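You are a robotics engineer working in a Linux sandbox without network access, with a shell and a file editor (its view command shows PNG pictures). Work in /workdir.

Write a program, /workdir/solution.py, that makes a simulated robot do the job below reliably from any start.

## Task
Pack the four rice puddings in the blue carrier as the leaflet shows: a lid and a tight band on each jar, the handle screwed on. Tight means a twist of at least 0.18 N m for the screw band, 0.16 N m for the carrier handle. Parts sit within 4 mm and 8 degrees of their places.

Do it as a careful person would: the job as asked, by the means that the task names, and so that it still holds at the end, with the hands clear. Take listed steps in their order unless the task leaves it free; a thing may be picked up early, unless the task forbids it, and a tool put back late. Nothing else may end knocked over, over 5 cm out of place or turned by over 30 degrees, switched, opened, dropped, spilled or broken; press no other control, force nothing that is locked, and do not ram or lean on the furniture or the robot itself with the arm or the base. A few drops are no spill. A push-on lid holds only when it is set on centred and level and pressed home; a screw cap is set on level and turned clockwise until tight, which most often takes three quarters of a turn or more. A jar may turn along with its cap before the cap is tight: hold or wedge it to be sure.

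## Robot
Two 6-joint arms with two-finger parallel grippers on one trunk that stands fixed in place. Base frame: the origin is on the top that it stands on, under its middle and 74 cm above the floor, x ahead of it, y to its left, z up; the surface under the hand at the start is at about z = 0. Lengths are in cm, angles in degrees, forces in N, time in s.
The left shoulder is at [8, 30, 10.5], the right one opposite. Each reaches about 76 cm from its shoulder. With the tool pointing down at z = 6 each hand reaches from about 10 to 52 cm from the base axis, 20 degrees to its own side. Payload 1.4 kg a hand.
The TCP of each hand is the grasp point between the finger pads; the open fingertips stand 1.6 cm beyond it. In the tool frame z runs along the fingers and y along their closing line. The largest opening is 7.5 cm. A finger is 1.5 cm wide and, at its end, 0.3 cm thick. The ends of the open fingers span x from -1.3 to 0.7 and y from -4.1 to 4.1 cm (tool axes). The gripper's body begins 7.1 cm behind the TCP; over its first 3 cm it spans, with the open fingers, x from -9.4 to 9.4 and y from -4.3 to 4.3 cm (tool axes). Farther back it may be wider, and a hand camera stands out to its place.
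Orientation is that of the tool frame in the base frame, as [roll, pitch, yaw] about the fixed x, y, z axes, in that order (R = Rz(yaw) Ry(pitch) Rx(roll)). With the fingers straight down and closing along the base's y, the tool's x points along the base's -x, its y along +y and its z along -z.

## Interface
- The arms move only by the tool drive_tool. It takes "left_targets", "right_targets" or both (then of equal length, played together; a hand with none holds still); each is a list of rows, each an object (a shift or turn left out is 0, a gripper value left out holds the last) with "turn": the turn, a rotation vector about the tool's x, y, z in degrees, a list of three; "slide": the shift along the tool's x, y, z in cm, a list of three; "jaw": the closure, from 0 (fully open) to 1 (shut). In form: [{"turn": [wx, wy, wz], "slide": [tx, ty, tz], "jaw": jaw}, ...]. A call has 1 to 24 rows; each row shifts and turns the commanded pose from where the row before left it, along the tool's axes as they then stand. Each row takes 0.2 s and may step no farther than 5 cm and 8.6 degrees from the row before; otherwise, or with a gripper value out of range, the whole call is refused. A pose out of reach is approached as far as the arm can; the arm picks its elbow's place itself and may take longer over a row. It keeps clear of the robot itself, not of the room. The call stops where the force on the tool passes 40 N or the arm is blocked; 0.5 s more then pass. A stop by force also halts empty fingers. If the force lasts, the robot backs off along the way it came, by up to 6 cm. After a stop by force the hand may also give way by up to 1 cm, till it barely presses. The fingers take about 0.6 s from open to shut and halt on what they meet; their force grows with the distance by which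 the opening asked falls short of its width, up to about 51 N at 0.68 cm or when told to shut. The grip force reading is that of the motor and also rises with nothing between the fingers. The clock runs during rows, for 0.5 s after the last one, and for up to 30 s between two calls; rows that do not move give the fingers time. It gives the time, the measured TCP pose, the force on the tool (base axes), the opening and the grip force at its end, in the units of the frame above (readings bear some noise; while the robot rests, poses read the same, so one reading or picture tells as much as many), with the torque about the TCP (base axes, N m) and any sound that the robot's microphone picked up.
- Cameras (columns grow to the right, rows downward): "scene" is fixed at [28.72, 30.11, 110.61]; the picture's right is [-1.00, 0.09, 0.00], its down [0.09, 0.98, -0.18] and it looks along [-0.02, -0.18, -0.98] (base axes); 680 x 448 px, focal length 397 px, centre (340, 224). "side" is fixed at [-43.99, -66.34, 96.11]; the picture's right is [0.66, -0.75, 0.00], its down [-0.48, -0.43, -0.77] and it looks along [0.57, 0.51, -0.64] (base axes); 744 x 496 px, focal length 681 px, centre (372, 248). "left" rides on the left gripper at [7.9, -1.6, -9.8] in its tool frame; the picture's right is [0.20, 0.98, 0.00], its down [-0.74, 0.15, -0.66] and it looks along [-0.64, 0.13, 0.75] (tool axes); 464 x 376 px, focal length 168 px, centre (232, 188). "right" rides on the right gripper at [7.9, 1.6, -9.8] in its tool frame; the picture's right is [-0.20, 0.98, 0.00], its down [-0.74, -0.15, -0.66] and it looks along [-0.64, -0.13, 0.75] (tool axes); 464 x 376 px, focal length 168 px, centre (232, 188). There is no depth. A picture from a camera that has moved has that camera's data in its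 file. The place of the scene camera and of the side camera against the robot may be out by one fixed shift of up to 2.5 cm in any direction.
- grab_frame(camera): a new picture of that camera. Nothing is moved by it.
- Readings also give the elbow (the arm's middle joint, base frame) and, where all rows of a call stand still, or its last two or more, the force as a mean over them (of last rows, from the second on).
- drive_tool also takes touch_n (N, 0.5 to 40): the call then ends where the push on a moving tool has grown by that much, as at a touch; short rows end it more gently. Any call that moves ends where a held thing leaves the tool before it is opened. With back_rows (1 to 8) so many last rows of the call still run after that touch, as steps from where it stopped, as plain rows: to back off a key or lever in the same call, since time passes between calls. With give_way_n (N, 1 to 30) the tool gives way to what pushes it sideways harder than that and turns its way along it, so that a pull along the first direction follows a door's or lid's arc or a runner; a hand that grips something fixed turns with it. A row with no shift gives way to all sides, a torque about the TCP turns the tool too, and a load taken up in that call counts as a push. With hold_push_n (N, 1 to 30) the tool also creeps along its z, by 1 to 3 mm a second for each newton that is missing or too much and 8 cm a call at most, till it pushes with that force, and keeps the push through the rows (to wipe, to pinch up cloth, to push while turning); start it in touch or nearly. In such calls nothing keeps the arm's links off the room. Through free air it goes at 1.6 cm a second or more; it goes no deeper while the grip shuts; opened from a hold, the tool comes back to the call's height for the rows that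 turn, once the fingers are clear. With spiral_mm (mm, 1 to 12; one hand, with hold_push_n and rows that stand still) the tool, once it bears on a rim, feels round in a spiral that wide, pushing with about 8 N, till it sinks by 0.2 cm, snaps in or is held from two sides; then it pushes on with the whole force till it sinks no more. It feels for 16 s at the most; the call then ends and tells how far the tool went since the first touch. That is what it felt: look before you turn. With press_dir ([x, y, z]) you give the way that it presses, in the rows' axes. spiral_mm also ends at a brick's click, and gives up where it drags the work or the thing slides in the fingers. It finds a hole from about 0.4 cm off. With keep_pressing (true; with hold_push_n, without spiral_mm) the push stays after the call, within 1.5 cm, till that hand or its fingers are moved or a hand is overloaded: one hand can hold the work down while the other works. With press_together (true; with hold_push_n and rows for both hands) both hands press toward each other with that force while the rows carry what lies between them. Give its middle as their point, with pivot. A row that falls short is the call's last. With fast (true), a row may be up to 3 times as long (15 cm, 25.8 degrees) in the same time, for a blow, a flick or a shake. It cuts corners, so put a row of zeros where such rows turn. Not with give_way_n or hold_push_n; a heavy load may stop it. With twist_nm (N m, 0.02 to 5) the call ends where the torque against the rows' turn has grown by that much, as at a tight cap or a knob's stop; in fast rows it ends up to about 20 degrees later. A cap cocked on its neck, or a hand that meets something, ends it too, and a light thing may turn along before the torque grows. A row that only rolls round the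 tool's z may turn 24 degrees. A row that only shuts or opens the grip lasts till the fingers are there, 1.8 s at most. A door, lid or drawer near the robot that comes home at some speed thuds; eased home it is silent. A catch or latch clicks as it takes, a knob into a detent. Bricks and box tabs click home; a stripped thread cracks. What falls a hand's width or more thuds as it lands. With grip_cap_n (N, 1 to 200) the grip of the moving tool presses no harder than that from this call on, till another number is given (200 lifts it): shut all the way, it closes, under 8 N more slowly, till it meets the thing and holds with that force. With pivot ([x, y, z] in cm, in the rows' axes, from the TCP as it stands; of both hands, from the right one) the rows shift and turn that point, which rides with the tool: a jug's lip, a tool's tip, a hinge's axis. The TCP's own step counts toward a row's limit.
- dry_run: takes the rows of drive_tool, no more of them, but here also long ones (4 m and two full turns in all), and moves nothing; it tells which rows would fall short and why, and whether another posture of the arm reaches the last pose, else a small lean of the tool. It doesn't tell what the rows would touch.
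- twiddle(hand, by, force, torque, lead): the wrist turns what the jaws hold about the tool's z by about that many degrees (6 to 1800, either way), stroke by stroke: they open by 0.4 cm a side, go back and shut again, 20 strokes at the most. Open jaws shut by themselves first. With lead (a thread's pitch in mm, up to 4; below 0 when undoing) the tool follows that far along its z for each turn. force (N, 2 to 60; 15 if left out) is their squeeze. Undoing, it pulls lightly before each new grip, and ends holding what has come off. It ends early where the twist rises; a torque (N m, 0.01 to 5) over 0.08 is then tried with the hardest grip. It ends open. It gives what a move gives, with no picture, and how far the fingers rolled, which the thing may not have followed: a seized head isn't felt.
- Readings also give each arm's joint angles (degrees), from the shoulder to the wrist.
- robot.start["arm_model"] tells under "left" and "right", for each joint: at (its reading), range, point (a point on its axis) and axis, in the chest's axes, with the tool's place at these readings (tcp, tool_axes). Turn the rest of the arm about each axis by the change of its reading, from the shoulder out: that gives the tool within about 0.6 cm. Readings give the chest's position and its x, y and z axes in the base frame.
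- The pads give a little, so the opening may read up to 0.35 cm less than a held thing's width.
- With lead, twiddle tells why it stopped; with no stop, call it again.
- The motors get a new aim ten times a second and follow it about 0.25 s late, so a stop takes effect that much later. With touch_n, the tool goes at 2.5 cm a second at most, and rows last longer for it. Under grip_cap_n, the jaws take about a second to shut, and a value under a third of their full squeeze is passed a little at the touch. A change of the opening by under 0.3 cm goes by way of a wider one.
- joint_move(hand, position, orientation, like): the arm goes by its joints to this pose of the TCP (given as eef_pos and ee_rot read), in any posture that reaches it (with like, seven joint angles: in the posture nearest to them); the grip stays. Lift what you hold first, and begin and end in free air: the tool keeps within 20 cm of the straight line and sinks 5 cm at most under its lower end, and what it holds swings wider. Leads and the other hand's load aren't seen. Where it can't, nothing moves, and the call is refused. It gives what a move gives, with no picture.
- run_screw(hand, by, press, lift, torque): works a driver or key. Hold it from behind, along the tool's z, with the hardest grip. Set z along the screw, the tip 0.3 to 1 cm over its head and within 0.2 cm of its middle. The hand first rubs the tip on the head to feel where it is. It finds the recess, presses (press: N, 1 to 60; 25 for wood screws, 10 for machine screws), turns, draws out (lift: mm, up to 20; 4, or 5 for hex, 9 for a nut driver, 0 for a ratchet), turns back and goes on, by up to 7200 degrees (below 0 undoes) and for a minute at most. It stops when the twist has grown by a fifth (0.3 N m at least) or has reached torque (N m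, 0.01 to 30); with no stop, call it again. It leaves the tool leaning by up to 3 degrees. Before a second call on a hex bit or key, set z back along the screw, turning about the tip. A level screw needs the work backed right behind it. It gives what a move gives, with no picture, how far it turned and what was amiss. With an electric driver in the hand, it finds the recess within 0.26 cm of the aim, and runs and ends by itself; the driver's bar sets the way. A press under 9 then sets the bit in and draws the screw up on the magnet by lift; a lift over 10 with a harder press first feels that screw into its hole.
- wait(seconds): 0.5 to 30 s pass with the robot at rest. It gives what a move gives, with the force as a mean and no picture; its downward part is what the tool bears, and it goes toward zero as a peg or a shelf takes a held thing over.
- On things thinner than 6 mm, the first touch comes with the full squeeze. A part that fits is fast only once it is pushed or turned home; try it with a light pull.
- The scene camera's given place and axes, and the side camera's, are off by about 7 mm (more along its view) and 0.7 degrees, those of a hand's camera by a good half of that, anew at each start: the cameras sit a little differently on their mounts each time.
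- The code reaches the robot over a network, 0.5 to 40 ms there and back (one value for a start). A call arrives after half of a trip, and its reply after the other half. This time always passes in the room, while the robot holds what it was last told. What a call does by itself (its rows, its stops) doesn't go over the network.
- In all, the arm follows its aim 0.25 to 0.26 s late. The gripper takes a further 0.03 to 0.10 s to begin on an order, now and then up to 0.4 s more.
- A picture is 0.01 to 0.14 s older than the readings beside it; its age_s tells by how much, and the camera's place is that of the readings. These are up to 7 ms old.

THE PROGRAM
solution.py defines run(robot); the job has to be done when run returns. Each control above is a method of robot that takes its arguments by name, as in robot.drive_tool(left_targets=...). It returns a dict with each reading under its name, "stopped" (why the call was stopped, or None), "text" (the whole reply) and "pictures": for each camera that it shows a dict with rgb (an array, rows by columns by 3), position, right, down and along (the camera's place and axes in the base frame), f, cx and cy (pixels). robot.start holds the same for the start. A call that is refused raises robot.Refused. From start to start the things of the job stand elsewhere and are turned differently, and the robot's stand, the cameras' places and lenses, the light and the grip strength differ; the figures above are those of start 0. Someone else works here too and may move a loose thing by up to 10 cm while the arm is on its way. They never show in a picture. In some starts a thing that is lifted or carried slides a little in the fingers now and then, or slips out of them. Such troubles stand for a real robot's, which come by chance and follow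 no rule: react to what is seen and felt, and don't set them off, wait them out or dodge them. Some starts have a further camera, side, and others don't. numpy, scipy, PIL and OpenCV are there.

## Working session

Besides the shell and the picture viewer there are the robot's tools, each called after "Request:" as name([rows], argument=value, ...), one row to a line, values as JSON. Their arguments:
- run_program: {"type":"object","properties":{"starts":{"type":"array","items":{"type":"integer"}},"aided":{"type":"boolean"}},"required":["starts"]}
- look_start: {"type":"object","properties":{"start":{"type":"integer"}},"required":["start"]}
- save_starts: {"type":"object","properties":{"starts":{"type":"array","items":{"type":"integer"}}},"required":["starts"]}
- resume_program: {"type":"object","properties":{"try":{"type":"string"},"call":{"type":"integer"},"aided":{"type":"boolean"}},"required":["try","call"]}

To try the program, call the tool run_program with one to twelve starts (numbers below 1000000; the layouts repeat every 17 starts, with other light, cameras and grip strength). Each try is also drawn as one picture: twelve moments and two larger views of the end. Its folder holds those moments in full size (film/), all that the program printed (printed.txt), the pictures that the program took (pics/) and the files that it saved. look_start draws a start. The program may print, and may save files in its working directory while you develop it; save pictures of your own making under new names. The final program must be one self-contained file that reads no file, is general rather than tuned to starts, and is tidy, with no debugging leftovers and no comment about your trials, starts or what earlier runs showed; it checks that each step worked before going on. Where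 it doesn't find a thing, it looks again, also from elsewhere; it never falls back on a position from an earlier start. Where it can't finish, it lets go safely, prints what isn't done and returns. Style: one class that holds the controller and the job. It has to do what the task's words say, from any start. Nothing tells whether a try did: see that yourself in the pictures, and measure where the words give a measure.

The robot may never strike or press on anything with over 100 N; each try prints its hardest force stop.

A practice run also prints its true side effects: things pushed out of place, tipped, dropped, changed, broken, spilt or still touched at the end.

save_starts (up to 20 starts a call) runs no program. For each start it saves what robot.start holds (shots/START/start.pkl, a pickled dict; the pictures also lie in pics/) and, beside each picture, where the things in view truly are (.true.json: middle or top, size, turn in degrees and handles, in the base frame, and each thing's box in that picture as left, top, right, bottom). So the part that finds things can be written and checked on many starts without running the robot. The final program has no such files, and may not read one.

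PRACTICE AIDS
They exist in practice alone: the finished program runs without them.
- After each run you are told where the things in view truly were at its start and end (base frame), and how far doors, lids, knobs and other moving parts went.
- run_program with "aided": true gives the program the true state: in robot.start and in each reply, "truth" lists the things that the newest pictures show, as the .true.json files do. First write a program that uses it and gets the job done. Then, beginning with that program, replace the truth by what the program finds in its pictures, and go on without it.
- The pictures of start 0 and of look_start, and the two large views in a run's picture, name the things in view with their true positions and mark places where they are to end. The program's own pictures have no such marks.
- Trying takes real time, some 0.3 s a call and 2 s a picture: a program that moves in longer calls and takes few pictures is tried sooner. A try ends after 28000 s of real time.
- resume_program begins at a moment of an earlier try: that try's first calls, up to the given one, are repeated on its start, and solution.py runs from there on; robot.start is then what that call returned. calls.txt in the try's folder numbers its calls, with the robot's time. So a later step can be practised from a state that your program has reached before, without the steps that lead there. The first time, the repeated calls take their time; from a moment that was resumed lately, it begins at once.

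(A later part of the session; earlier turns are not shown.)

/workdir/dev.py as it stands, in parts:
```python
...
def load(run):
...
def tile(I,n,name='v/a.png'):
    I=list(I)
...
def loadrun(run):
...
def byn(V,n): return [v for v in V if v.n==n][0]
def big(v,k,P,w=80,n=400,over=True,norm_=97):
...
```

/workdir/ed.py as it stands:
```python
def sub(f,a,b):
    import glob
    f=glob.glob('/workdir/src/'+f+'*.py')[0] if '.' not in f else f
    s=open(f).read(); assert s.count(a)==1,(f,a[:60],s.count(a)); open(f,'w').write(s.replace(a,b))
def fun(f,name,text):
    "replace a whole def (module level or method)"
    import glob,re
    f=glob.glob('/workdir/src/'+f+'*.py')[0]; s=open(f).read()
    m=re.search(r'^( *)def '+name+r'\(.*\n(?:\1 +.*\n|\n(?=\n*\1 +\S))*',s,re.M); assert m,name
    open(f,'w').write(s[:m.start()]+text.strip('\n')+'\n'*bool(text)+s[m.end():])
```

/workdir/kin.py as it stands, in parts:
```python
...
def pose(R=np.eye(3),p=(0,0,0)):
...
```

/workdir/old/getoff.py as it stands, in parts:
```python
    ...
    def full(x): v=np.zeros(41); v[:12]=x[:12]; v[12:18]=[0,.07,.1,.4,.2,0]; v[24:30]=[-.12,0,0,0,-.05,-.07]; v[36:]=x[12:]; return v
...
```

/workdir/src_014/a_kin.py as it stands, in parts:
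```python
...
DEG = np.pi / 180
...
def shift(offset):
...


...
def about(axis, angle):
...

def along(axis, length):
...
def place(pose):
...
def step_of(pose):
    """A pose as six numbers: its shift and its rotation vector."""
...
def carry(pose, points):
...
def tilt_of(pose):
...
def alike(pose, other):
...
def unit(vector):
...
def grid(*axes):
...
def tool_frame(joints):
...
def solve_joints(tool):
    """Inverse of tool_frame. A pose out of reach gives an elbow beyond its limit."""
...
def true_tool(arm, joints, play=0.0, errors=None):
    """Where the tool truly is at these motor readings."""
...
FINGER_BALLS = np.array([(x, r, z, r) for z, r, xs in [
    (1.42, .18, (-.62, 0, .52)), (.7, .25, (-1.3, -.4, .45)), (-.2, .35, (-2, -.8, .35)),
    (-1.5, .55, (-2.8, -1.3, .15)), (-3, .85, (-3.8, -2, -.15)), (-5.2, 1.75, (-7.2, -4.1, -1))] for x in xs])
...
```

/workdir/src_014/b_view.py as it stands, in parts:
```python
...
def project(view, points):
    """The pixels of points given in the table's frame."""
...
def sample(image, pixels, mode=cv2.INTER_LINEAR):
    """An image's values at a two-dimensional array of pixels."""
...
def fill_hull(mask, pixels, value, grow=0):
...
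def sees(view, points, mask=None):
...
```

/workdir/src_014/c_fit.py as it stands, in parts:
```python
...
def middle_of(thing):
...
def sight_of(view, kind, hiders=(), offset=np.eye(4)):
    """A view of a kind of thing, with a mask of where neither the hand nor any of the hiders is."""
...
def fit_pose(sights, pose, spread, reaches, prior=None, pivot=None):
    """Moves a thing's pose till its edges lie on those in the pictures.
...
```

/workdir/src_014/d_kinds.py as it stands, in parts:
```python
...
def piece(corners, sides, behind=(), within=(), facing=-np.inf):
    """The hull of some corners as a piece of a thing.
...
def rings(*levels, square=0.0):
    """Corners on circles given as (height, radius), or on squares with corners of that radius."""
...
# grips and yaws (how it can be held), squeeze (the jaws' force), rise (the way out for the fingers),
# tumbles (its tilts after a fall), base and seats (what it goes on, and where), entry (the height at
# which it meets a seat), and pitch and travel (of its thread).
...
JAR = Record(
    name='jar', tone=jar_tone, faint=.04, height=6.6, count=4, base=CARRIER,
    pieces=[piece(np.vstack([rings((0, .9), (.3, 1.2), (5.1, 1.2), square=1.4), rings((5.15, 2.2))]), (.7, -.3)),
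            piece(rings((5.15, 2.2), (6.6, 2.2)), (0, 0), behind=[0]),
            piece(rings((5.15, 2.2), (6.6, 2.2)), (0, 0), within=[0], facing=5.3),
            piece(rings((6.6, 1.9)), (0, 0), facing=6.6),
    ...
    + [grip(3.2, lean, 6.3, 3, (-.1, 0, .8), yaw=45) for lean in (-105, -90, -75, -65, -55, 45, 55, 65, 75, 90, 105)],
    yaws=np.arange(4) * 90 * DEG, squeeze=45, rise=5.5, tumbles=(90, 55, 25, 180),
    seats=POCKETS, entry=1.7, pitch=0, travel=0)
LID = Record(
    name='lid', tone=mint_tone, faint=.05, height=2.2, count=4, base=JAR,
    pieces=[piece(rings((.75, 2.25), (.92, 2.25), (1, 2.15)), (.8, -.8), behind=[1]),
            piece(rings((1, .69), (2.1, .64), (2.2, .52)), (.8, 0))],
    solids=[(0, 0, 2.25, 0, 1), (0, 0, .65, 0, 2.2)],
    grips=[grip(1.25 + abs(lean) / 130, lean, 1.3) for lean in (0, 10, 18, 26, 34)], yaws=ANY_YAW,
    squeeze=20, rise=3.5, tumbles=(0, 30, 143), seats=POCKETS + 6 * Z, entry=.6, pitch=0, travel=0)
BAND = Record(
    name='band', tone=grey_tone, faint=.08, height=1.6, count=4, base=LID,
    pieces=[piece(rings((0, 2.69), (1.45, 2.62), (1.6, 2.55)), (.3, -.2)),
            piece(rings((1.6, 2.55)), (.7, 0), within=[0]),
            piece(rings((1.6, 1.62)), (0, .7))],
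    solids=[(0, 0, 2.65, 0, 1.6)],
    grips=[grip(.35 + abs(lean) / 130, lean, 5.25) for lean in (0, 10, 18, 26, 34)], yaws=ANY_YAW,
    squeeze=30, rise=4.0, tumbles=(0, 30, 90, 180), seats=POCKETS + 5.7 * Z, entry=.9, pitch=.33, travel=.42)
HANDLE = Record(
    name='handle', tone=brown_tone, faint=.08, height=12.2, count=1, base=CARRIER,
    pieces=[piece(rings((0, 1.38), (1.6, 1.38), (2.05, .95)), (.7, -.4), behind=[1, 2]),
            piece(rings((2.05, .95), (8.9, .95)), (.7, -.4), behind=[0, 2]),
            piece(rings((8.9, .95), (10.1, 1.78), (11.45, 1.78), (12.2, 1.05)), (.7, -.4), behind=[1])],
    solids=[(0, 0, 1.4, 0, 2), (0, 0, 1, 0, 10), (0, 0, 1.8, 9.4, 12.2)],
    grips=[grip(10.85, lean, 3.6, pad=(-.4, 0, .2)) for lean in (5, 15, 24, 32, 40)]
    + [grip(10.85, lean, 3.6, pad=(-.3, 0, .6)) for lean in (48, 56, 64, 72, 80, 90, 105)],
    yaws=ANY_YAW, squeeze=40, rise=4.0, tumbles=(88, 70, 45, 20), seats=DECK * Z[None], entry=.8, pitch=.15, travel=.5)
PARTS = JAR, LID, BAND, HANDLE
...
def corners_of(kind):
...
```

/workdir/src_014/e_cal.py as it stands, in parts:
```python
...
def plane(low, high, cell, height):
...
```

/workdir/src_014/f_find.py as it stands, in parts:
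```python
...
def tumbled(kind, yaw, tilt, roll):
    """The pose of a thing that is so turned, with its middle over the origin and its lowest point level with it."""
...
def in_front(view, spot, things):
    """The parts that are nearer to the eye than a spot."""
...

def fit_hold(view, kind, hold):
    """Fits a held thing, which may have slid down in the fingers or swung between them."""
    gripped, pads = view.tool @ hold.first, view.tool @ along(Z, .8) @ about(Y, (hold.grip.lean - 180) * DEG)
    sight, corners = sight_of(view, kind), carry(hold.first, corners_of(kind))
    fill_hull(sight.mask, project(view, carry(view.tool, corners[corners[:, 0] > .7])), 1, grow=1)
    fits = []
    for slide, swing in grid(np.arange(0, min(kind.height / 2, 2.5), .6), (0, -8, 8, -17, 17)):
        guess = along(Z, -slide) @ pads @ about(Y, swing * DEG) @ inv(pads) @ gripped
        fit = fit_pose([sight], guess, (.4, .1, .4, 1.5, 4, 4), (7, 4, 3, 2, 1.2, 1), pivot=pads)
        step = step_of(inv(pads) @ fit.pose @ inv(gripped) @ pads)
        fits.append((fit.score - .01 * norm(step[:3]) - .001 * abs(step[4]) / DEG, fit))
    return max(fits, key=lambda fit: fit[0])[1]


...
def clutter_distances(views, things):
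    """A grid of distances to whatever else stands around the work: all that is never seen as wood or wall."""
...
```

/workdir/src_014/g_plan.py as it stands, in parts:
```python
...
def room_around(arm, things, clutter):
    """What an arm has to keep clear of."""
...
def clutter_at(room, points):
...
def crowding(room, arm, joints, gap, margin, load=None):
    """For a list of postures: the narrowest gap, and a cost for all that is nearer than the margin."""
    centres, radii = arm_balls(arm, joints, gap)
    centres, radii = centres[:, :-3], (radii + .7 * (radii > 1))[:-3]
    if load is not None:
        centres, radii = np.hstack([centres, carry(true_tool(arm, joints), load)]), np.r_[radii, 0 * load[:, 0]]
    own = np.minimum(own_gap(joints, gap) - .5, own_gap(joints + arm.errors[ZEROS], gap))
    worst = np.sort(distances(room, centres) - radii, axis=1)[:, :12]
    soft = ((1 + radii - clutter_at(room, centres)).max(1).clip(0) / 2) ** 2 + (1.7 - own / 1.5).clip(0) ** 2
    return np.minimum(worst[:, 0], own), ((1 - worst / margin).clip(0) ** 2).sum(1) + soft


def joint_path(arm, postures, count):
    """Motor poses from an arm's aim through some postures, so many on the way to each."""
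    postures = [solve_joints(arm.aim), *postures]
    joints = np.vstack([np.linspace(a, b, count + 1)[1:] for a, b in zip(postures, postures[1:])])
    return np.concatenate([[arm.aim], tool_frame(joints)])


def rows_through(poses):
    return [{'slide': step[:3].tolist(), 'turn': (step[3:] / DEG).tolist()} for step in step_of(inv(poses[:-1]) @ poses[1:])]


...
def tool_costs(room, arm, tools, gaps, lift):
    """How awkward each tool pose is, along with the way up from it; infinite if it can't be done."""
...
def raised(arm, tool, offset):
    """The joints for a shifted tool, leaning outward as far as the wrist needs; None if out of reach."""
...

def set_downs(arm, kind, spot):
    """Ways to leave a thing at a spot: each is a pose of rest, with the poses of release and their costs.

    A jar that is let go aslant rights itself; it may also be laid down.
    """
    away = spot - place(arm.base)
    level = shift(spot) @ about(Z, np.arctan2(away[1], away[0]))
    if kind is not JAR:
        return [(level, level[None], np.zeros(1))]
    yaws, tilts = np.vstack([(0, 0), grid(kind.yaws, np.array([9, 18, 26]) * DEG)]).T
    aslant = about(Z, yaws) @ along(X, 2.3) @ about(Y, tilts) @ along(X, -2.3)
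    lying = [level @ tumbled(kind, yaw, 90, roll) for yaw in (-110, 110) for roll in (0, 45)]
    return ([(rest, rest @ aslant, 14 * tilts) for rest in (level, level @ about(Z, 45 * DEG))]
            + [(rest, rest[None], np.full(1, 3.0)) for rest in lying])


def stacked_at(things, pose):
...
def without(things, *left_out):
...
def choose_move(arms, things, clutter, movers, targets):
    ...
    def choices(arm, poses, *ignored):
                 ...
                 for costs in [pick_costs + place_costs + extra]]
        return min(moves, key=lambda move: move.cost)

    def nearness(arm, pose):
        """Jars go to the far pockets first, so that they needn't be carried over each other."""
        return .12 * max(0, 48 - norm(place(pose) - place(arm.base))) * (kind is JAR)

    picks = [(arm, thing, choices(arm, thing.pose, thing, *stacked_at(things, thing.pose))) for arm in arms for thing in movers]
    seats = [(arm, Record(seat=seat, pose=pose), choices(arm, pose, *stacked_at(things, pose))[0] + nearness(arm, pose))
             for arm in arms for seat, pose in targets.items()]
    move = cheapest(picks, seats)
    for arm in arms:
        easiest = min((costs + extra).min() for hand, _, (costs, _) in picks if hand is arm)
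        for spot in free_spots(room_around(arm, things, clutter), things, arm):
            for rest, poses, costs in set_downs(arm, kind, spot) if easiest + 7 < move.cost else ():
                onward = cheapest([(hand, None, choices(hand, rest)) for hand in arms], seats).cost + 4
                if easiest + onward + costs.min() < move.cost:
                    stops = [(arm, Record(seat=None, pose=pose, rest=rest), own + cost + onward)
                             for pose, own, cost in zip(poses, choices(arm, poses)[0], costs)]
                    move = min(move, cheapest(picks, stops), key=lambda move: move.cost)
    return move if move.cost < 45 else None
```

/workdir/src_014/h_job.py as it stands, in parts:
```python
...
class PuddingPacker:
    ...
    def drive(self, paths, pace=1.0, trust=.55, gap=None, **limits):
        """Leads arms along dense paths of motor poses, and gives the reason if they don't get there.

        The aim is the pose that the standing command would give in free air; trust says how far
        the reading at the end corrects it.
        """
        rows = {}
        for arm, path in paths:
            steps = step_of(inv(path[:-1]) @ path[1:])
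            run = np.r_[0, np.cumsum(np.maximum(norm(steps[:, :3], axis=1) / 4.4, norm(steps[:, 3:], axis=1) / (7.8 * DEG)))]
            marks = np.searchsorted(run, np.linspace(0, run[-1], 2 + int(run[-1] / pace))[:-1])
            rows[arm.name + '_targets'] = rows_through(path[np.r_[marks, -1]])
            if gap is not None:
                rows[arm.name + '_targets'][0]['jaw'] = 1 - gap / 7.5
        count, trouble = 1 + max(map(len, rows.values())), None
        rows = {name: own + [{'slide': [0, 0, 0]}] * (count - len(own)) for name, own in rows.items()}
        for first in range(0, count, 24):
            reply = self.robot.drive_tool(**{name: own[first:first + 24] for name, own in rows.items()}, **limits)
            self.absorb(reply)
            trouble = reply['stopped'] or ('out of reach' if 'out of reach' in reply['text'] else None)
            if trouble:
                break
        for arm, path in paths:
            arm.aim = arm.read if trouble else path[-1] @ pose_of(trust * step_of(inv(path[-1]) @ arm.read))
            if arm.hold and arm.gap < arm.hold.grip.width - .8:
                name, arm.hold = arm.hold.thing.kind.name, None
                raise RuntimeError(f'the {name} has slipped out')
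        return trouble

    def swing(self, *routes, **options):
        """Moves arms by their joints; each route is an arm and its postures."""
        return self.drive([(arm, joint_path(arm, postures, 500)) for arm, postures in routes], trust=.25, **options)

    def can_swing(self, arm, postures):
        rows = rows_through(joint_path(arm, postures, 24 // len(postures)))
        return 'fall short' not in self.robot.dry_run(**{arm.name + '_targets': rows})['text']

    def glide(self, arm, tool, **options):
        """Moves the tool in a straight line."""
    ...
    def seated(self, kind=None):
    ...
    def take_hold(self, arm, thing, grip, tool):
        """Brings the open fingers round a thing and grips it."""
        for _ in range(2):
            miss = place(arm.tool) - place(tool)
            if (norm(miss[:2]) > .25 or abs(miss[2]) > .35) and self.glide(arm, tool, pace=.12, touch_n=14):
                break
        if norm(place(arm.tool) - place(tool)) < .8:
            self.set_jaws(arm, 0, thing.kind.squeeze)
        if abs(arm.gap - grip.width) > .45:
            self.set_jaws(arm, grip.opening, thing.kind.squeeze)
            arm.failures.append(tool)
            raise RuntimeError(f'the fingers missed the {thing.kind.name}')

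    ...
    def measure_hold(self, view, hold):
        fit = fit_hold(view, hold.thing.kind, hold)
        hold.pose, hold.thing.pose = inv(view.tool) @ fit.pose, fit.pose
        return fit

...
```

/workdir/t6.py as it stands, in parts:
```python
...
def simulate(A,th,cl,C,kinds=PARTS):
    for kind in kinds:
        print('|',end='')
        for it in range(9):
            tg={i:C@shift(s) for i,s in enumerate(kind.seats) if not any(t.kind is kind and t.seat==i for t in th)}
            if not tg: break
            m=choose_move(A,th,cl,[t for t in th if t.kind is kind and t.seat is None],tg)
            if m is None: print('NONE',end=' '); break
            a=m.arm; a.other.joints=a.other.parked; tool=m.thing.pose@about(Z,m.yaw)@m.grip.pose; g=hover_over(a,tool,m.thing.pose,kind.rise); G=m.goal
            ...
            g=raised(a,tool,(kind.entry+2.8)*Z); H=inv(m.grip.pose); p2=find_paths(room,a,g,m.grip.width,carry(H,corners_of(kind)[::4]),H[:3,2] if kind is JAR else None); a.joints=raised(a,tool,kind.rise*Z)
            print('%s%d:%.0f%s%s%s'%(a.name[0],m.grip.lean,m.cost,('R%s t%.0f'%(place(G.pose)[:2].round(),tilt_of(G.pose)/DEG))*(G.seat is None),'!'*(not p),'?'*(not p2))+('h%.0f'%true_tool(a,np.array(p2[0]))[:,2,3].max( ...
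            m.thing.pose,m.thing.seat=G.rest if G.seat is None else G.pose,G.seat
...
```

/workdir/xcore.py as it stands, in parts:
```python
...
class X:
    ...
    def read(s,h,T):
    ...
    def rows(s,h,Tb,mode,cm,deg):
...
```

```bash
cd /workdir && cat > t26.py <<'E'
from dev import *
I=[]
for s,ns in ((4,(456,461,465)),(10,(466,472,476))):
    A,V=loadrun(f'014_start{s}')
    for a,b in zip(ns,ns[1:]):
        v=byn(V,a); P=[t for t in byn(V,b).things if t.kind is HANDLE][0].pose; I.append(big(v,HANDLE,P,130,450))
tile(I,4)
E
python t26.py; for s in 9 15; do echo == $s; grep -B9 "SETBACK" runs/014_start$s/log.txt | grep -v "measure jar"| cut -c1-190; done
```

```text
== 9
 556 #381   stroke left stopped in r 12 total 462 z 8.66 M [0.03, 0.02, 0.01] F [-1.1, 1.2, -0.5] 5.18
 560 #384   grip 5.17 26.7 [0.05 0.11 0.06]
 561 #385    ! ['stopped in row 3 (left hand): the torque grew by the amount asked; the commanded pose is now the measured one']
 561 #385   stroke left stopped in r 9 total 471 z 8.85 M [-0.02, 0.03, 0.02] F [-1.6, 1.7, 0.2] 5.09
 564 #388   carrier 0.72 n740 [-0.07 -0.04 -0.03] -0.1 [([34.4, 5.4, 2.0], -86.0)]
 564 #388   measure band 0.72 n151 [ 0.03  0.   -0.06] tilt 0.2 TRUE d[-0.02  0.03 -0.04] z7.4 tilt 0 yaw -19.0
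 564 #388 PICK band left lean 34 cost 0.9 [ 17.28 -21.98  -0.  ] t0 seat 3 [40.35 10.13  6.7 ] t0 [-79.  39. -12.  34.   8.  -9.]
 568 #391   measure band 0.84 n139 [ 0.03 -0.21  0.02] tilt 0.0 TRUE d[-0.09  0.24 -0.02] z0.8 tilt 0 yaw 58.0
 573 #395   grip 6.96 0.0 [ 0.15 -0.24  0.9 ]
 573 #395 SETBACK RuntimeError('the fingers missed the band')
 610 #431   carrier 0.73 n4134 [-0.03  0.14 -0.03] -0.0 [([34.4, 5.4, 2.0], -86.0)]
 610 #431   measure band 0.75 n590 [ 0.03  0.02 -0.11] tilt 0.9 TRUE d[-0.03  0.04  0.01] z7.4 tilt 0 yaw 17.0
 610 #431   measure band 0.79 n648 [ 0.03 -0.02 -0.11] tilt 0.5 TRUE d[-0.05  0.02  0.01] z7.4 tilt 0 yaw -113.0
 610 #431   measure band 0.74 n515 [ 0.01  0.01 -0.13] tilt 0.7 TRUE d[0.   0.01 0.03] z7.4 tilt 0 yaw -19.0
 610 #431   measure lid 0.80 n329 [ 0.04 -0.04  0.04] tilt 2.4 TRUE d[ 0.03  0.06 -0.04] z8.1 tilt 0 yaw -101.0
 610 #431 STOCK bo(37,-21 t0 0.91) bo(37,37 t0 0.89) ha(52,-5 t0 0.85) ba(17,-22 t0 0.85) cpu 8 [0, 0]
 610 #431 PICK band left lean 34 cost 1.2 [ 17.26 -21.95   0.02] t0 seat 3 [40.33 10.26  6.7 ] t0 [-73.  43. -20.  44. -24.  44.]
 624 #434   measure band 0.18 n146 [ 0.28  0.85 -0.01] tilt 0.0 TRUE d[ 0.48  4.15 -0.01] z0.8 tilt 0 yaw 59.0
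 624 #434 SETBACK RuntimeError('the band is not where it was')
== 15
 483 #334   stroke left stopped in r 53 total 462 z 8.70 M [-0.03, -0.04, -0.1] F [-1.6, 1.8, 0.4] 5.13
 488 #337   grip 5.09 30.8 [-0.06 -0.01  0.06]
 489 #338    ! ['stopped in row 3 (left hand): the torque grew by the amount asked; the commanded pose is now the measured one']
 489 #338   stroke left stopped in r 5 total 467 z 8.84 M [-0.01, 0.02, 0.01] F [-3.0, 3.0, -2.1] 5.06
 492 #341   carrier 0.74 n814 [-0.07 -0.08 -0.02] -0.2 [([36.5, 15.9, 2.0], -98.0)]
 492 #341   measure band 0.74 n151 [ 0.01 -0.01 -0.08] tilt 0.3 TRUE d[-0.02  0.01 -0.02] z7.4 tilt 0 yaw 18.0
 492 #341 PICK band right lean 34 cost 6.9 [ 32.56 -34.11  -0.02] t0 seat 3 [33.   21.16  6.7 ] t0 [ -1. -12.  54.  22. -17.  27.]
 497 #346   measure band 0.78 n145 [ 0.04 -0.16  0.02] tilt 0.0 TRUE d[-0.53  0.45  0.  ] z0.8 tilt 0 yaw -175.0
 502 #349   grip 5.18 31.0 [ 0.06 -0.05 -0.08]
 503 #350 SETBACK RuntimeError('there is no way to set the band down as it is held')
```

View /workdir/v/a.png

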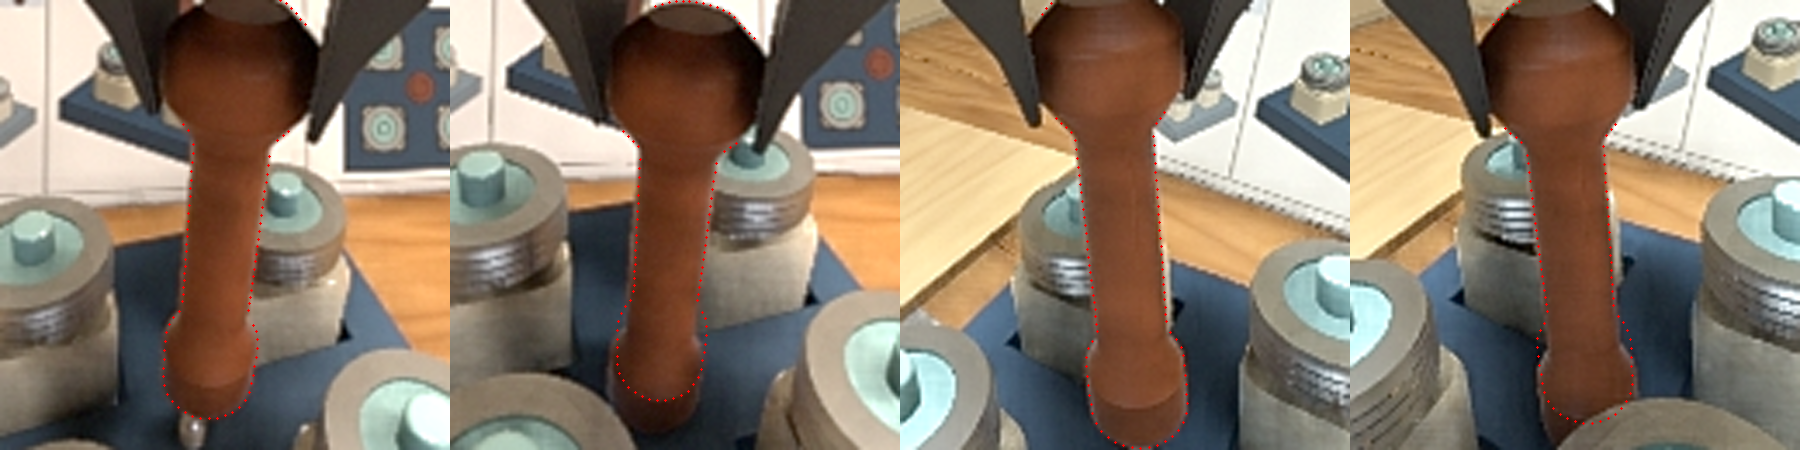

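```bash
cd /workdir && python t25.py 014_start9 566 575; cat > t26.py <<'E'
from dev import *
C,M=pickle.load(open('runs/014_start9/calls.pkl','rb'))
for m in M:
    if m['n'] in range(389,397): print(m['n'],m['by'],'aim0',place(m['aim0']),'read0',place(tool_frame(m['q0'])),'goal',place(tool_frame(m['path'][-1])),'miss',place(tool_frame(m['q']))-place(tool_frame(m['path'][-1])),(m['q']-m['path'][-1])/DEG)
A,V=loadrun('014_start15'); v=byn(V,346); a=v.arm; th=v.things; cl=np.load('runs/014_start15/clutter.npy'); g=BAND.grips[-1]; P=th[0].pose@shift(BAND.seats[3])
room=room_around(a,without(th,*stacked_at(th,P)),cl)
for h in (0,.42): print(tool_costs(room,a,P@along(Z,h)@about(Z,BAND.yaws)@g.pose,7,2*Z).min())
E
python t26.py; grep -h "  grip" runs/014_start*/log.txt | sed 's/.*\[//;s/\]//' | python -c "
import sys,numpy as np
a=np.loadtxt(sys.stdin); print(len(a),a.std(0),np.percentile(a,[0,1,5,95,99,100],axis=0))"; for s in 4 6 8 9 10 0 2 7 11 15; do awk '/PICK/{k=$4; if(t)printf "%s ",t; t=""} /stroke/{for(i=1;i<=NF;i++) if($i=="total") t=$(i+1)} END{print t}' runs/014_start$s/log.txt; done;  grep -h -A1 -E "PICK" runs/014_start*/log.txt | grep -c dry; grep -c "lower False" runs/014_start*/log.txt
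```

```text
568.3 left 17 [  4.93 -25.16   6.88] [0.07] {} [16.26, -18.49, 6.44] [0.9, 0.9, 0.9] 6.96 0.1 
570.9 left 10 [ 0.7  -0.17  4.22] [] {'touch_n': 14} [17.17, -19.97, 3.36] [0.2, -0.2, 1.7] 6.96 0.0 
572.0 left 3 [ 0.38 -0.08  0.49] [] {'touch_n': 14} [17.3, -20.1, 3.11] [0.3, 0.8, 2.9] 6.96 0.1 
572.9 left 2 [0 0 0] [0.07] {'grip_cap_n': 30} [17.3, -20.1, 3.11] [0.0, 1.7, 3.1] 6.96 0.0 
574.4 left 5 [-1.17  0.15 -4.36] [] {} [16.51, -18.66, 5.48] [0.4, -1.1, -0.2] 6.96 0.0 
390 travel aim0 [ 22.77 -19.84   2.44] read0 [ 22.93 -19.93   2.3 ] goal [ 10.46 -48.5   -4.32] miss [-0.2   0.01  0.26] [-0.2  -0.53  0.34 -0.15 -0.07 -0.04]
393 glide aim0 [ 10.41 -48.5   -4.26] read0 [ 10.26 -48.49  -4.06] goal [ 11.02 -49.87  -8.27] miss [ 0.15 -0.1   1.13] [ 0.08 -1.6   0.54 -0.48  0.03  0.59]
394 glide aim0 [ 11.1  -49.92  -7.65] read0 [ 11.17 -49.97  -7.14] goal [ 11.02 -49.87  -8.27] miss [ 0.28 -0.23  0.88] [ 0.11 -0.86 -0.17 -0.22  0.38  0.24]
396 glide aim0 [ 11.18 -50.    -7.79] read0 [ 11.3  -50.1   -7.39] goal [ 10.62 -48.9   -3.43] miss [-0.11  0.24 -1.59] [ 0.04  1.52  0.61 -0.32 -0.33 -0.04]
6.010325999060335
inf
382 [0.0912729  0.10041836 0.11139307] [[-0.23   -0.24   -0.51  ]
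 [-0.1919 -0.1857 -0.27  ]
 [-0.12   -0.1395 -0.18  ]
 [ 0.17    0.19    0.16  ]
 [ 0.2019  0.23    0.22  ]
 [ 0.3     0.34    0.9   ]]
467 466 478 463 1443
466 468 469 467 1441
464 465 477 464 1532
478 466 471 462 1441
463 465 464 518 1444
465 468 462 473 1442
462 465 469 473 1438
465 465 477 468 1440
468 468 464 465 1441
467 467 464 468 1444
0
runs/014_start0/log.txt:0
runs/014_start10/log.txt:2
runs/014_start11/log.txt:2
runs/014_start15/log.txt:1
runs/014_start2/log.txt:0
runs/014_start4/log.txt:1
runs/014_start6/log.txt:2
runs/014_start7/log.txt:0
runs/014_start8/log.txt:1
runs/014_start9/log.txt:2
```

```bash
cd /workdir && cat > e1.py <<'E'
from ed import *
sub('d_','''    + [grip(10.85, lean, 3.6, pad=(-.3, 0, .6)) for lean in (48, 56, 64, 72, 80, 90, 105)],''',
'''    + [grip(10.85, lean, 3.6, (lean - 48) / 2, (-.3, 0, .6)) for lean in (48, 56)]
    + [grip(4 + abs(lean) / 45, lean, 2.0, pad=(-.1, 0, .85), final=False) for lean in (-90, -70, 55, 60, 65, 75, 90, 105)],''')
sub('d_','''(12.2, 1.05)), (.7, -.4), behind=[1])],''','''(12.2, 1.05)), (.7, -.4), behind=[1]),
            piece(rings((1.6, 1.38)), (.5, .5), behind=[1, 2], within=[0], facing=1.6)],''')
fun('d_','grip','''
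def grip(height, lean, width, cost=0.0, pad=(.25, 0, 1.6), yaw=0, final=True):
    """A way to hold a thing: this point of the pads lies on its axis, and the tool leans from that axis.

    A grip that isn't final serves only to move or turn the thing over, not to seat it.
    """
    return Record(pose=along(Z, height) @ about(Z, yaw * DEG) @ about(Y, (180 - lean) * DEG) @ shift(np.negative(pad)),
                  lean=lean, width=width, opening=min(width + (2.2 if height > 1 else 1.75), 7.45),
                  cost=cost + min(((lean - 20) / 20) ** 2, 2), final=final)
''')
sub('g_','''    soft = ((1 + radii - clutter_at(room, centres)).max(1).clip(0) / 2) ** 2 + (1.7 - own / 1.5).clip(0) ** 2
''','''    clear = clutter_at(room, centres) - radii
    soft = (1 - clear.min(1)).clip(0) ** 2 / 4 + (3.5 - clear[:, 1]).clip(0) ** 2 / 2 + (1.7 - own / 1.5).clip(0) ** 2
''')
fun('g_','set_downs','''
def set_downs(arm, kind, spot):
    """Ways to leave a thing at a spot: each is a pose of rest, with the poses of release and their costs.

    What is let go aslant on an edge rights itself; it may also be laid on its side.
    """
    away, (edge, steepest) = spot - place(arm.base), kind.footing
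    level = shift(spot) @ about(Z, np.arctan2(away[1], away[0]))
    yaws, shares = np.vstack([(0, 0), grid(JAR.yaws, (.35, .7, 1))]).T
    aslant = about(Z, yaws) @ along(X, edge) @ about(Y, shares * steepest * DEG) @ along(X, -edge)
    aslant = along(Z, -carry(aslant, corners_of(kind))[..., 2].min(1).clip(None, 0)) @ aslant
    rolls = (0, 45) if kind is JAR else (0,)
    lying = [level @ tumbled(kind, yaw, 90, roll) for yaw in (-110, 110) for roll in rolls if kind is not LID]
    return ([(rest, rest @ aslant, 6 * shares) for rest in level @ about(Z, np.multiply(rolls, DEG))]
            + [(rest, rest[None], np.full(1, 3.0)) for rest in lying])
''')
sub('g_','''choices(arm, pose, *stacked_at(things, pose))[0] + nearness(arm, pose))''','''surcharge(arm, pose) + choices(arm, pose @ along(Z, kind.travel), *stacked_at(things, pose))[0])''')
fun('g_','nearness','''
    def surcharge(arm, pose):
        """Jars go to the far pockets first, so that they needn't be carried over each other."""
        nearness = .12 * max(0, 48 - norm(place(pose) - place(arm.base))) * (kind is JAR)
        return np.where([each.final for each in kind.grips], nearness, np.inf)
''')
sub('g_','''seats).cost + 4
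''','''seats).cost + 4
                onward = min(onward, 14) if tilt_of(rest) > 45 * DEG else onward
''')
sub('d_',"tumbles=(90, 55, 25, 180),","tumbles=(90, 55, 25, 180), footing=(2.3, 26),")
sub('d_',"tumbles=(0, 30, 143),","tumbles=(0, 30, 143), footing=(1.5, 60),\n   ")
sub('d_',"tumbles=(0, 30, 90, 180),","tumbles=(0, 30, 90, 180), footing=(2.65, 55),\n   ")
sub('d_',"tumbles=(88, 70, 45, 20),","tumbles=(88, 70, 45, 20), footing=(1.35, 4),\n   ")
sub('d_',"tumbles (its tilts after a fall), base","tumbles (its tilts after a fall), footing (the edge on which it rocks, and how far it safely may),\n# base")
fun('f_','fit_hold','''
def fit_hold(view, hold, others):
    """Fits a held thing, which may have slid down in the fingers or swung between them."""
    kind, gripped, last = hold.thing.kind, view.tool @ hold.first, view.tool @ hold.pose
    pads = view.tool @ along(Z, .8) @ about(Y, (hold.grip.lean - 180) * DEG)
    sight, corners = sight_of(view, kind, in_front(view, place(last), others)), carry(hold.first, corners_of(kind))
    fill_hull(sight.mask, project(view, carry(view.tool, corners[corners[:, 0] > .7])), 1, grow=1)
    fits = []
    for guess in [last] + [along(Z, -slide) @ pads @ about(Y, swing * DEG) @ inv(pads) @ gripped
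                           for slide, swing in grid(np.arange(0, min(kind.height / 2, 2.5), .6), (0, -8, 8, -17, 17))]:
        fit = fit_pose([sight], guess, (.4, .1, .4, 1.5, 4, 4), (7, 4, 3, 2, 1.2, 1)[2 * (guess is last):], pivot=pads)
        fits.append((fit.score + .04 * alike(fit.pose, last), fit))
    return max(fits, key=lambda fit: fit[0])[1]
'''.replace("""    sight, corners = sight_of(view, kind, in_front(view, place(last), others)), carry(hold.first, corners_of(kind))
    fill_hull(sight.mask, project(view, carry(view.tool, corners[corners[:, 0] > .7])), 1, grow=1)
""","""    view, corners = Record(**{**vars(view), 'open': view.open.copy()}), carry(hold.first, corners_of(kind))
    fill_hull(view.open, project(view, carry(view.tool, corners[corners[:, 0] > .7])), 1, grow=1)
    view.open[[0, 1, 2, -3, -2, -1]] = view.open[:, [0, 1, 2, -3, -2, -1]] = 0
    sight = sight_of(view, kind, [other for other in in_front(view, place(last), others) if middle_of(other)[2] > last[2, 3]])
"""))
sub('h_',"fit_hold(view, hold.thing.kind, hold)","fit_hold(view, hold, self.seated())")
sub('h_','''        for _ in range(2):
            miss = place(arm.tool) - place(tool)
            if (norm(miss[:2]) > .25 or abs(miss[2]) > .35) and self.glide(arm, tool, pace=.12, touch_n=14):
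                break
''','''        for attempt in range(4):
            miss = place(arm.tool) - place(tool)
            if (norm(miss[:2]) < .25 and abs(miss[2]) < .3) or self.glide(arm, tool, pace=.12, touch_n=14):
                break
            if attempt and norm(place(arm.tool) - place(tool)) > norm(miss) - .05:
                break
''')
sub('t6.py',"for e in kind.grips[1:5]) if kind.pitch","for e in kind.grips[1:5]) if 0")
E
python e1.py; cat > t28.py <<'E'
from t6 import *
for run in sys.argv[1:]:
    A,V=loadrun(run); W=V[:44]; v=[v for v in V if v.by=='pick' and sum(t.seat is not None for t in v.things)==12][0]; th=v.things; cl=clutter_distances(W,[v for v in V if v.by=='pick'][0].things); h=[t for t in th if t.kind is HANDLE][0]
    print(run,clutter_at(Record(clutter=cl),carry(h.pose,np.array([[0,0,10.85],[0,0,5.5]]))-Z),end=' '); t0=time.time(); simulate(A,th,cl,th[0].pose,[HANDLE]); print('%.0f'%(time.time()-t0))
E
python t28.py 014_start{0,8,11} 013_start{0,3,11}
```

```text
014_start0 [-0.75  0.85] |r65:19R[ 25. -12.] t0 l32:0 5
014_start8 [-0.75  1.24] |r65:16R[ 22. -12.] t0 l24:0 5
014_start11 [-0.75  0.96] |r60:16R[16. 12.] t0 l24:0 6Traceback (most recent call last):
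  File "/workdir/t28.py", line 3, in <module>
    A,V=loadrun(run); W=V[:44]; v=[v for v in V if v.by=='pick' and sum(t.seat is not None for t in v.things)==12][0]; th=v.things; cl=clutter_distances(W,[v for v in V if v.by=='pick'][0].things); h=[t for t in th if t.kind is HANDLE][0]
                                  ~~~~~~~~~~~~~~~~~~~~~~~~~~~~~~~~~~~~~~~~~~~~~~~~~~~~~~~~~~~~~~~~~~~~~~~~~~~~~~~~^^^
IndexError: list index out of range
```

```bash
cd /workdir && grep -h -A2 "PICK handle" runs/013_start{0,11,3}/log.txt | grep -E "PICK|grip" | cut -c1-110; cat > e1.py <<'E'
from ed import *
sub('d_','''    + [grip(10.85, lean, 3.6, (lean - 48) / 2, (-.3, 0, .6)) for lean in (48, 56)]
    + [grip(4 + abs(lean) / 45, lean, 2.0, pad=(-.1, 0, .85), final=False) for lean in (-90, -70, 55, 60, 65, 75, 90, 105)],''',
'''    + [grip(10.85, lean, 3.6, pad=(-.3, 0, .6), final=lean < 50) for lean in (48, 56, 64, 72, 80, 90)]
    + [grip(height, lean, 2.0, pad=(-.1, 0, .85), final=False)
       for height, lean in ((7.3, -105), (7.3, -90), (7.3, -75), (7.3, -65), (5.2, 73), (5.2, 82), (5.4, 92), (5.6, 105))],''')
sub('g_',"(3.5 - clear[:, 1]).clip(0) ** 2 / 2","4 * (1.5 - clear[:, 1]).clip(0) ** 2")
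E
python e1.py;  python t28.py 014_start{0,8,11} 013_start3; cat > t26.py <<'E'
from dev import *
I=[]
for s in (0,8,11):
    A,V=loadrun(f'014_start{s}'); W=V[:44]; cl=clutter_distances(W,[v for v in V if v.by=='pick'][0].things)
    P=plane((10,-68),(64,-15),.12,0.5); best=np.array([np.where(sees(v,P),norm((P-place(v.eye))[...,:2],axis=-1),1e3) for v in W]).argmin(0)
    im=sum((best==i)[...,None]*sample(v.image,project(v,P)) for i,v in enumerate(W)).astype(np.uint8); d=clutter_at(Record(clutter=cl),P)
    im[abs(d)<.08]=(0,0,255); im[abs(d-1.5)<.08]=(0,255,0); I.append(im[::-1,::-1])
tile(I,3)
E
python t26.py
```

```text
 809 #566 PICK handle right lean 72 cost 7.4 [ 34.25 -31.92   1.55] seat 0 [28.16 12.12  2.7 ] [-29.  30.   3.
 820 #574   grip 1.85 38.0 [-0.41  0.25  0.42]
 691 #443 PICK handle right lean 80 cost 8.5 [ 40.75 -40.59   1.69] seat 0 [34.73  3.43  2.7 ] [-36.  37. -12.
 702 #451   grip 1.89 32.5 [-0.21  0.23  0.02]
 617 #410 PICK handle right lean 58 cost 3.0 [ 14.34 -24.68   1.49] seat 0 [35.69  3.39  2.7 ] [ 68.  17.  31.
 632 #420   grip 5.58 0.0 [-0.14  0.1   0.02]
 902 #654 PICK handle right lean 72 cost 5.8 [ 14.38 -24.77   1.58] seat 0 [35.67  3.36  2.7 ] [ 65.   1.  42.
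 920 #660   grip 1.88 33.2 [ 0.05 -0.15  0.1 ]
014_start0 [-0.75  0.85] |r-75:17R[ 25. -24.] t0 r32:1 5
014_start8 [-0.75  1.24] |r64:16R[40.  9.] t0 l24:0 5
014_start11 [-0.75  0.96] |r80:11R[16. 12.] t0 l24:0 5
013_start3 [37.88 34.57] |l-65:7R[16.  6.] t0 l24:0 2
```

View /workdir/v/a.png

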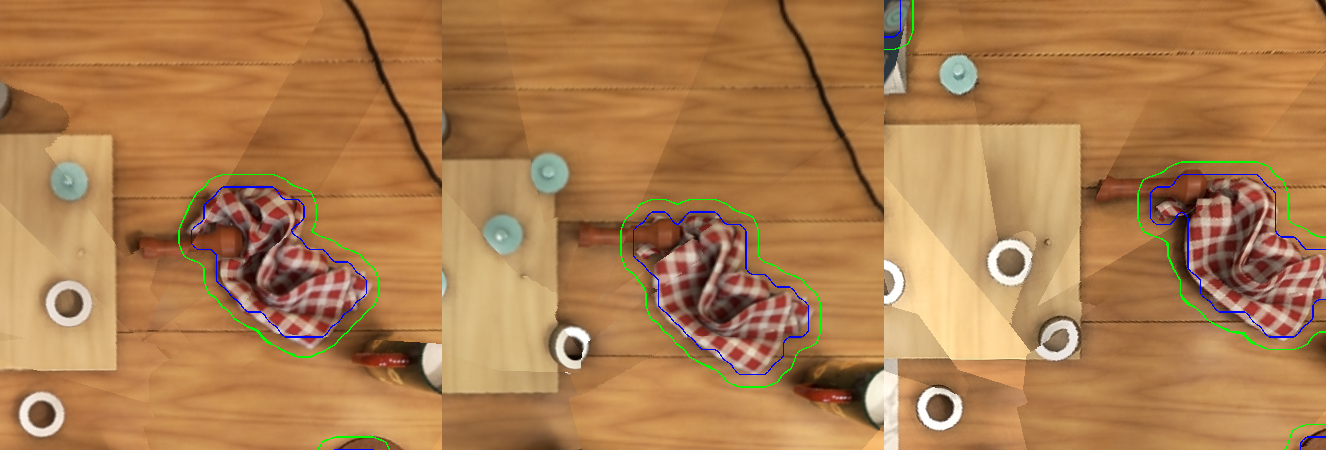

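```bash
cd /workdir && cat > e1.py <<'E'
from ed import *
sub('d_',"(5.2, 73), (5.2, 82), (5.4, 92), (5.6, 105))]","(6.5, 73), (4.4, 73), (4.4, 85), (4.4, 100))]")
sub('g_','''    clear = clutter_at(room, centres) - radii
    soft = (1 - clear.min(1)).clip(0) ** 2 / 4 + 4 * (1.5 - clear[:, 1]).clip(0) ** 2 + (1.7 - own / 1.5).clip(0) ** 2
''','''    clear, pinch = (clutter_at(room, centres) - radii).min(1), clutter_at(room, centres[:, [0, len(FINGER_BALLS)]].mean(1))
    soft = (1 - clear).clip(0) ** 2 / 4 + 4 * (1.5 - pinch).clip(0, 2) ** 2 + (1.7 - own / 1.5).clip(0) ** 2
''')
E
python e1.py;  python t28.py 014_start{0,8,11} 013_start3
```

```text
014_start0 [-0.75  0.85] |r100:15R[ 30. -22.] t90 r48:3? 6
014_start8 [-0.75  1.24] |r100:17R[ 22. -18.] t90 r48:5? 6
014_start11 [-0.75  0.96] |r100:14R[ 31. -28.] t90 r48:3? 6
013_start3 [37.88 34.57] |l-65:7R[16.  6.] t0 l24:0 2
```

```bash
cd /workdir && cat > t26.py <<'E'
import t6,dev
from t6 import *
old=find_paths
def fp(room,arm,goal,gap,load=None,up=None):
    r=old(room,arm,goal,gap,load,up)
    if not r:
        print('\n',arm.joints/DEG,goal/DEG,place(true_tool(arm,arm.joints)),place(true_tool(arm,goal)))
        oc=dev.crowding
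        def c(*a):
            n,k=oc(*a); print(n[::3].round(1)); return n,k
        dev.crowding=c; old(room,arm,goal,gap,load,up); dev.crowding=oc
    return r
t6.find_paths=fp
sys.argv=['',"014_start0"]; exec(open('t28.py').read().replace('from t6 import *',''))
E
python t26.py | head -12
```

```text
014_start0 [-0.75  0.85] |r100:15R[ 30. -22.] t90 
 [ 85.36   9.22  35.06  66.71 -35.82 -49.15] [61.04 10.14  2.19 24.08  5.27 -6.08] [ 19.89 -14.05   7.42] [27.99 11.47 17.33]
[ 1.5  2.5 -0.7 -2.  -2.2 -1.2 -0.5  2. ]
[ 1.5  2.   3.1  1.1 -0.7 -0.8 -1.3 -1.9  2. ]
[ 1.5  2.   2.   3.5  2.9  0.5 -0.3 -0.6 -1.8  2. ]
[ 1.5  1.6  1.   2.5  4.1  3.1  1.7  0.7 -2.  -0.1  2. ]
[ 1.5  0.6 -0.5  0.7  3.   5.1  4.4  2.  -1.1  0.4  2.3]
[ 1.5  0.3 -1.2 -2.  -0.9  0.9  3.1  5.4  6.   1.1  0.1  4.   2.6  2. ]
[ 1.5  2.1  0.1 -1.4 -2.2 -1.7 -1.2 -2.2  2. ]
[ 1.5  2.   3.1  1.4 -0.8 -0.7 -0.5 -2.1  2. ]
[ 1.5  2.   2.   3.5  3.1  0.6 -0.2  0.1 -1.9  2. ]
[ 1.5  1.6  1.   2.   3.5  3.2  1.7  1.1 -0.1 -1.3  2. ]
```

```bash
cd /workdir && cat > e1.py <<'E'
from ed import *
fun('g_','find_paths','''
def ladder(arm, joints):
    """A posture, and those that raise its tool rung by rung."""
    rungs, tool = [joints], true_tool(arm, joints)
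    while len(rungs) < 8 and (higher := raised(arm, tool, 3 * len(rungs) * Z)) is not None:
        rungs.append(higher)
    return rungs


def find_paths(room, arm, goal, gap, load=None, upright=None):
    """Ways to a posture, the best first: up, across and down. A load's upright axis is kept near the vertical."""
    ups, downs, found = ladder(arm, arm.joints), ladder(arm, goal), []
    ways = grid(range(len(ups)), range(len(downs)), (0, -7, 7, -14, 14)).astype(int)
    efforts = abs(ways) @ (.8, .8, .35)
    for effort, (up, down, bulge) in zip(np.sort(efforts), ways[efforts.argsort()]):
        if len(found) > 25 or (len(found) > 5 and effort > min(cost for cost, _ in found)):
            break
        middle = true_tool(arm, (ups[up] + downs[down]) / 2)
        middle = raised(arm, middle, bulge * unit((place(middle) - place(arm.base)) * [1, 1, 0]))
        path = [joints for joints in (*ups[:up + 1], middle, *downs[down::-1]) if joints is not None]
        legs = [np.linspace(a, b, 2 + int(abs(a - b).max() / (3 * DEG)))[1:] for a, b in zip(path, path[1:])]
        dense = np.vstack([arm.joints, *legs])
        narrowest, costs = crowding(room, arm, dense, gap, 2.5, load)
        if upright is not None:
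            tilts = np.arccos(true_tool(arm, dense)[:, 2, :3] @ upright * .9999) / DEG
            costs += ((tilts - max(10, tilts[0], tilts[-1])).clip(0) / 12) ** 2
        if narrowest.min() > min(narrowest[0], narrowest[-1], 1) - .7:
            found.append((costs[1:-1].sum() + 100 * (.5 - narrowest[1:-1]).clip(0).sum() + effort, path[1:]))
    return [path for _, path in sorted(found, key=lambda way: way[0])]
''')
fun('g_','joint_path','''
def joint_path(arm, postures):
    """A dense path of motor poses from an arm's aim through some postures."""
    postures = [solve_joints(arm.aim), *postures]
    legs = [np.linspace(a, b, 2 + int(abs(a - b).max() / (.1 * DEG)))[1:] for a, b in zip(postures, postures[1:])]
    return np.concatenate([[arm.aim], tool_frame(np.vstack(legs))])
''')
fun('g_','rows_through','''
def rows_along(path, pace, most=np.inf):
    """Rows that follow a dense path in even steps; at a pace of 1 they are nearly as long as a row may be."""
    steps = step_of(inv(path[:-1]) @ path[1:])
    run = np.r_[0, np.cumsum(np.maximum(norm(steps[:, :3], axis=1) / 4.4, norm(steps[:, 3:], axis=1) / (7.8 * DEG)))]
    marks = np.searchsorted(run, np.linspace(0, run[-1], int(min(1 + run[-1] / pace, most)), endpoint=False))
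    poses = path[np.r_[marks, -1]]
    return [{'slide': step[:3].tolist(), 'turn': (step[3:] / DEG).tolist()} for step in step_of(inv(poses[:-1]) @ poses[1:])]
''')
sub('h_','''            steps = step_of(inv(path[:-1]) @ path[1:])
            run = np.r_[0, np.cumsum(np.maximum(norm(steps[:, :3], axis=1) / 4.4, norm(steps[:, 3:], axis=1) / (7.8 * DEG)))]
            marks = np.searchsorted(run, np.linspace(0, run[-1], 2 + int(run[-1] / pace))[:-1])
            rows[arm.name + '_targets'] = rows_through(path[np.r_[marks, -1]])
''','''            rows[arm.name + '_targets'] = rows_along(path, pace)
''')
sub('h_',"joint_path(arm, postures, 500)","joint_path(arm, postures)")
sub('h_',"rows_through(joint_path(arm, postures, 24 // len(postures)))","rows_along(joint_path(arm, postures), .5, most=24)")
E
python e1.py;  (python t28.py 014_start{0,8,11} 013_start3 >o1.txt; python t6.py runs/009_start{0,1,2,3,4} >> o1.txt 2>&1 & python t6.py runs/009_start{5,6,7,8,9,10,11} > o2.txt 2>&1; wait); cat o1.txt o2.txt
```

```text
014_start0 [-0.75  0.85] |r100:15R[ 30. -22.] t90 r48:3 6
014_start8 [-0.75  1.24] |r100:17R[ 22. -18.] t90 r48:5 5
014_start11 [-0.75  0.96] |r100:14R[ 31. -28.] t90 r48:3 6
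013_start3 [37.88 34.57] |l-65:7R[16.  6.] t0 l24:0 2
0 |l20:2h17 l20:2h16 l20:3h10 l20:3h16 |l18:0 r18:0 l18:0 r26:0 |r26:0 r26:0 l26:1 l34:1 |r85:15R[ 30. -22.] t90 r48:3 12s
1 |l28:1h12 l20:1h14 l36:2h16 l20:4h13 |l18:0 r18:0 l18:0 r34:1 |r26:0 r34:1 r34:1 r34:3 |l24:0 7s
2 |l20:1h10 l20:1h11 l20:2h11 l20:2h10 |l18:0 r26:0 l26:0 l34:2 |r26:0 l26:0 r34:2 r26:7R[ 16. -12.] t19 l34:1 |l32:0 7s
3 |l28:1h10 r28:1h10 l20:1h10 l20:2h16 |r18:0 l18:0 r26:0 r34:1 |r18:0 r18:0 r26:0 r34:1 |l-65:7R[16.  6.] t0 l24:0 8s
4 |l20:1h10 l20:2h11 l10:2h11 l20:3h11 |l18:0 r34:1 r34:5 r18:4R[ 16. -18.] t0 l26:0 |l18:0 l26:0 r34:1 l34:1 |l24:0 8s
5 |l20:1h11 l20:1h12 l20:2h12 l-40:10h12 |l18:0 l18:0 l34:1 r34:2 |l26:0 l26:0 l34:1 r34:2 |l24:0 8s
6 |l28:0h12 r28:1h10 l20:1h11 l28:2h16 |l18:0 r18:0 r18:0 r34:1 |r18:0 r18:0 r26:0 r26:0 |r24:0 7s
7 |l20:1h10 l20:2h10 l20:2h16 l20:4h10 |l18:0 r34:1 l34:2 l34:3 |l18:0 l26:0 l26:0 l34:1 |l32:1 7s
8 |l20:3h17 l20:3h10 l20:3h16 l-50:16R[22. 45.] t0h12 l20:4h13 |r18:0 r26:0 l18:0 r34:0 |r18:0 r26:0 l18:1 r34:1 |r100:16R[ 22. -18.] t90 r48:5 15s
9 |l20:1h10 l20:1h14 l20:1h16 l20:3h11 |r18:0 l18:0 l18:0 r26:0 |r18:0 r26:0 r26:1 l34:1 |r32:1 7s
10 |r28:0h10 l20:1h13 l20:1h11 l20:2h11 |r18:0 r26:0 r26:0 l34:1 |r18:0 r26:0 l26:1 r34:1 |r32:0 6s
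11 |r20:1h10 l28:1h13 l20:1h10 l10:2h16 |r18:0 r26:0 r26:0 r34:0 |r18:0 r18:0 r26:0 l34:1 |r100:14R[ 31. -28.] t90 r48:3 12s
```

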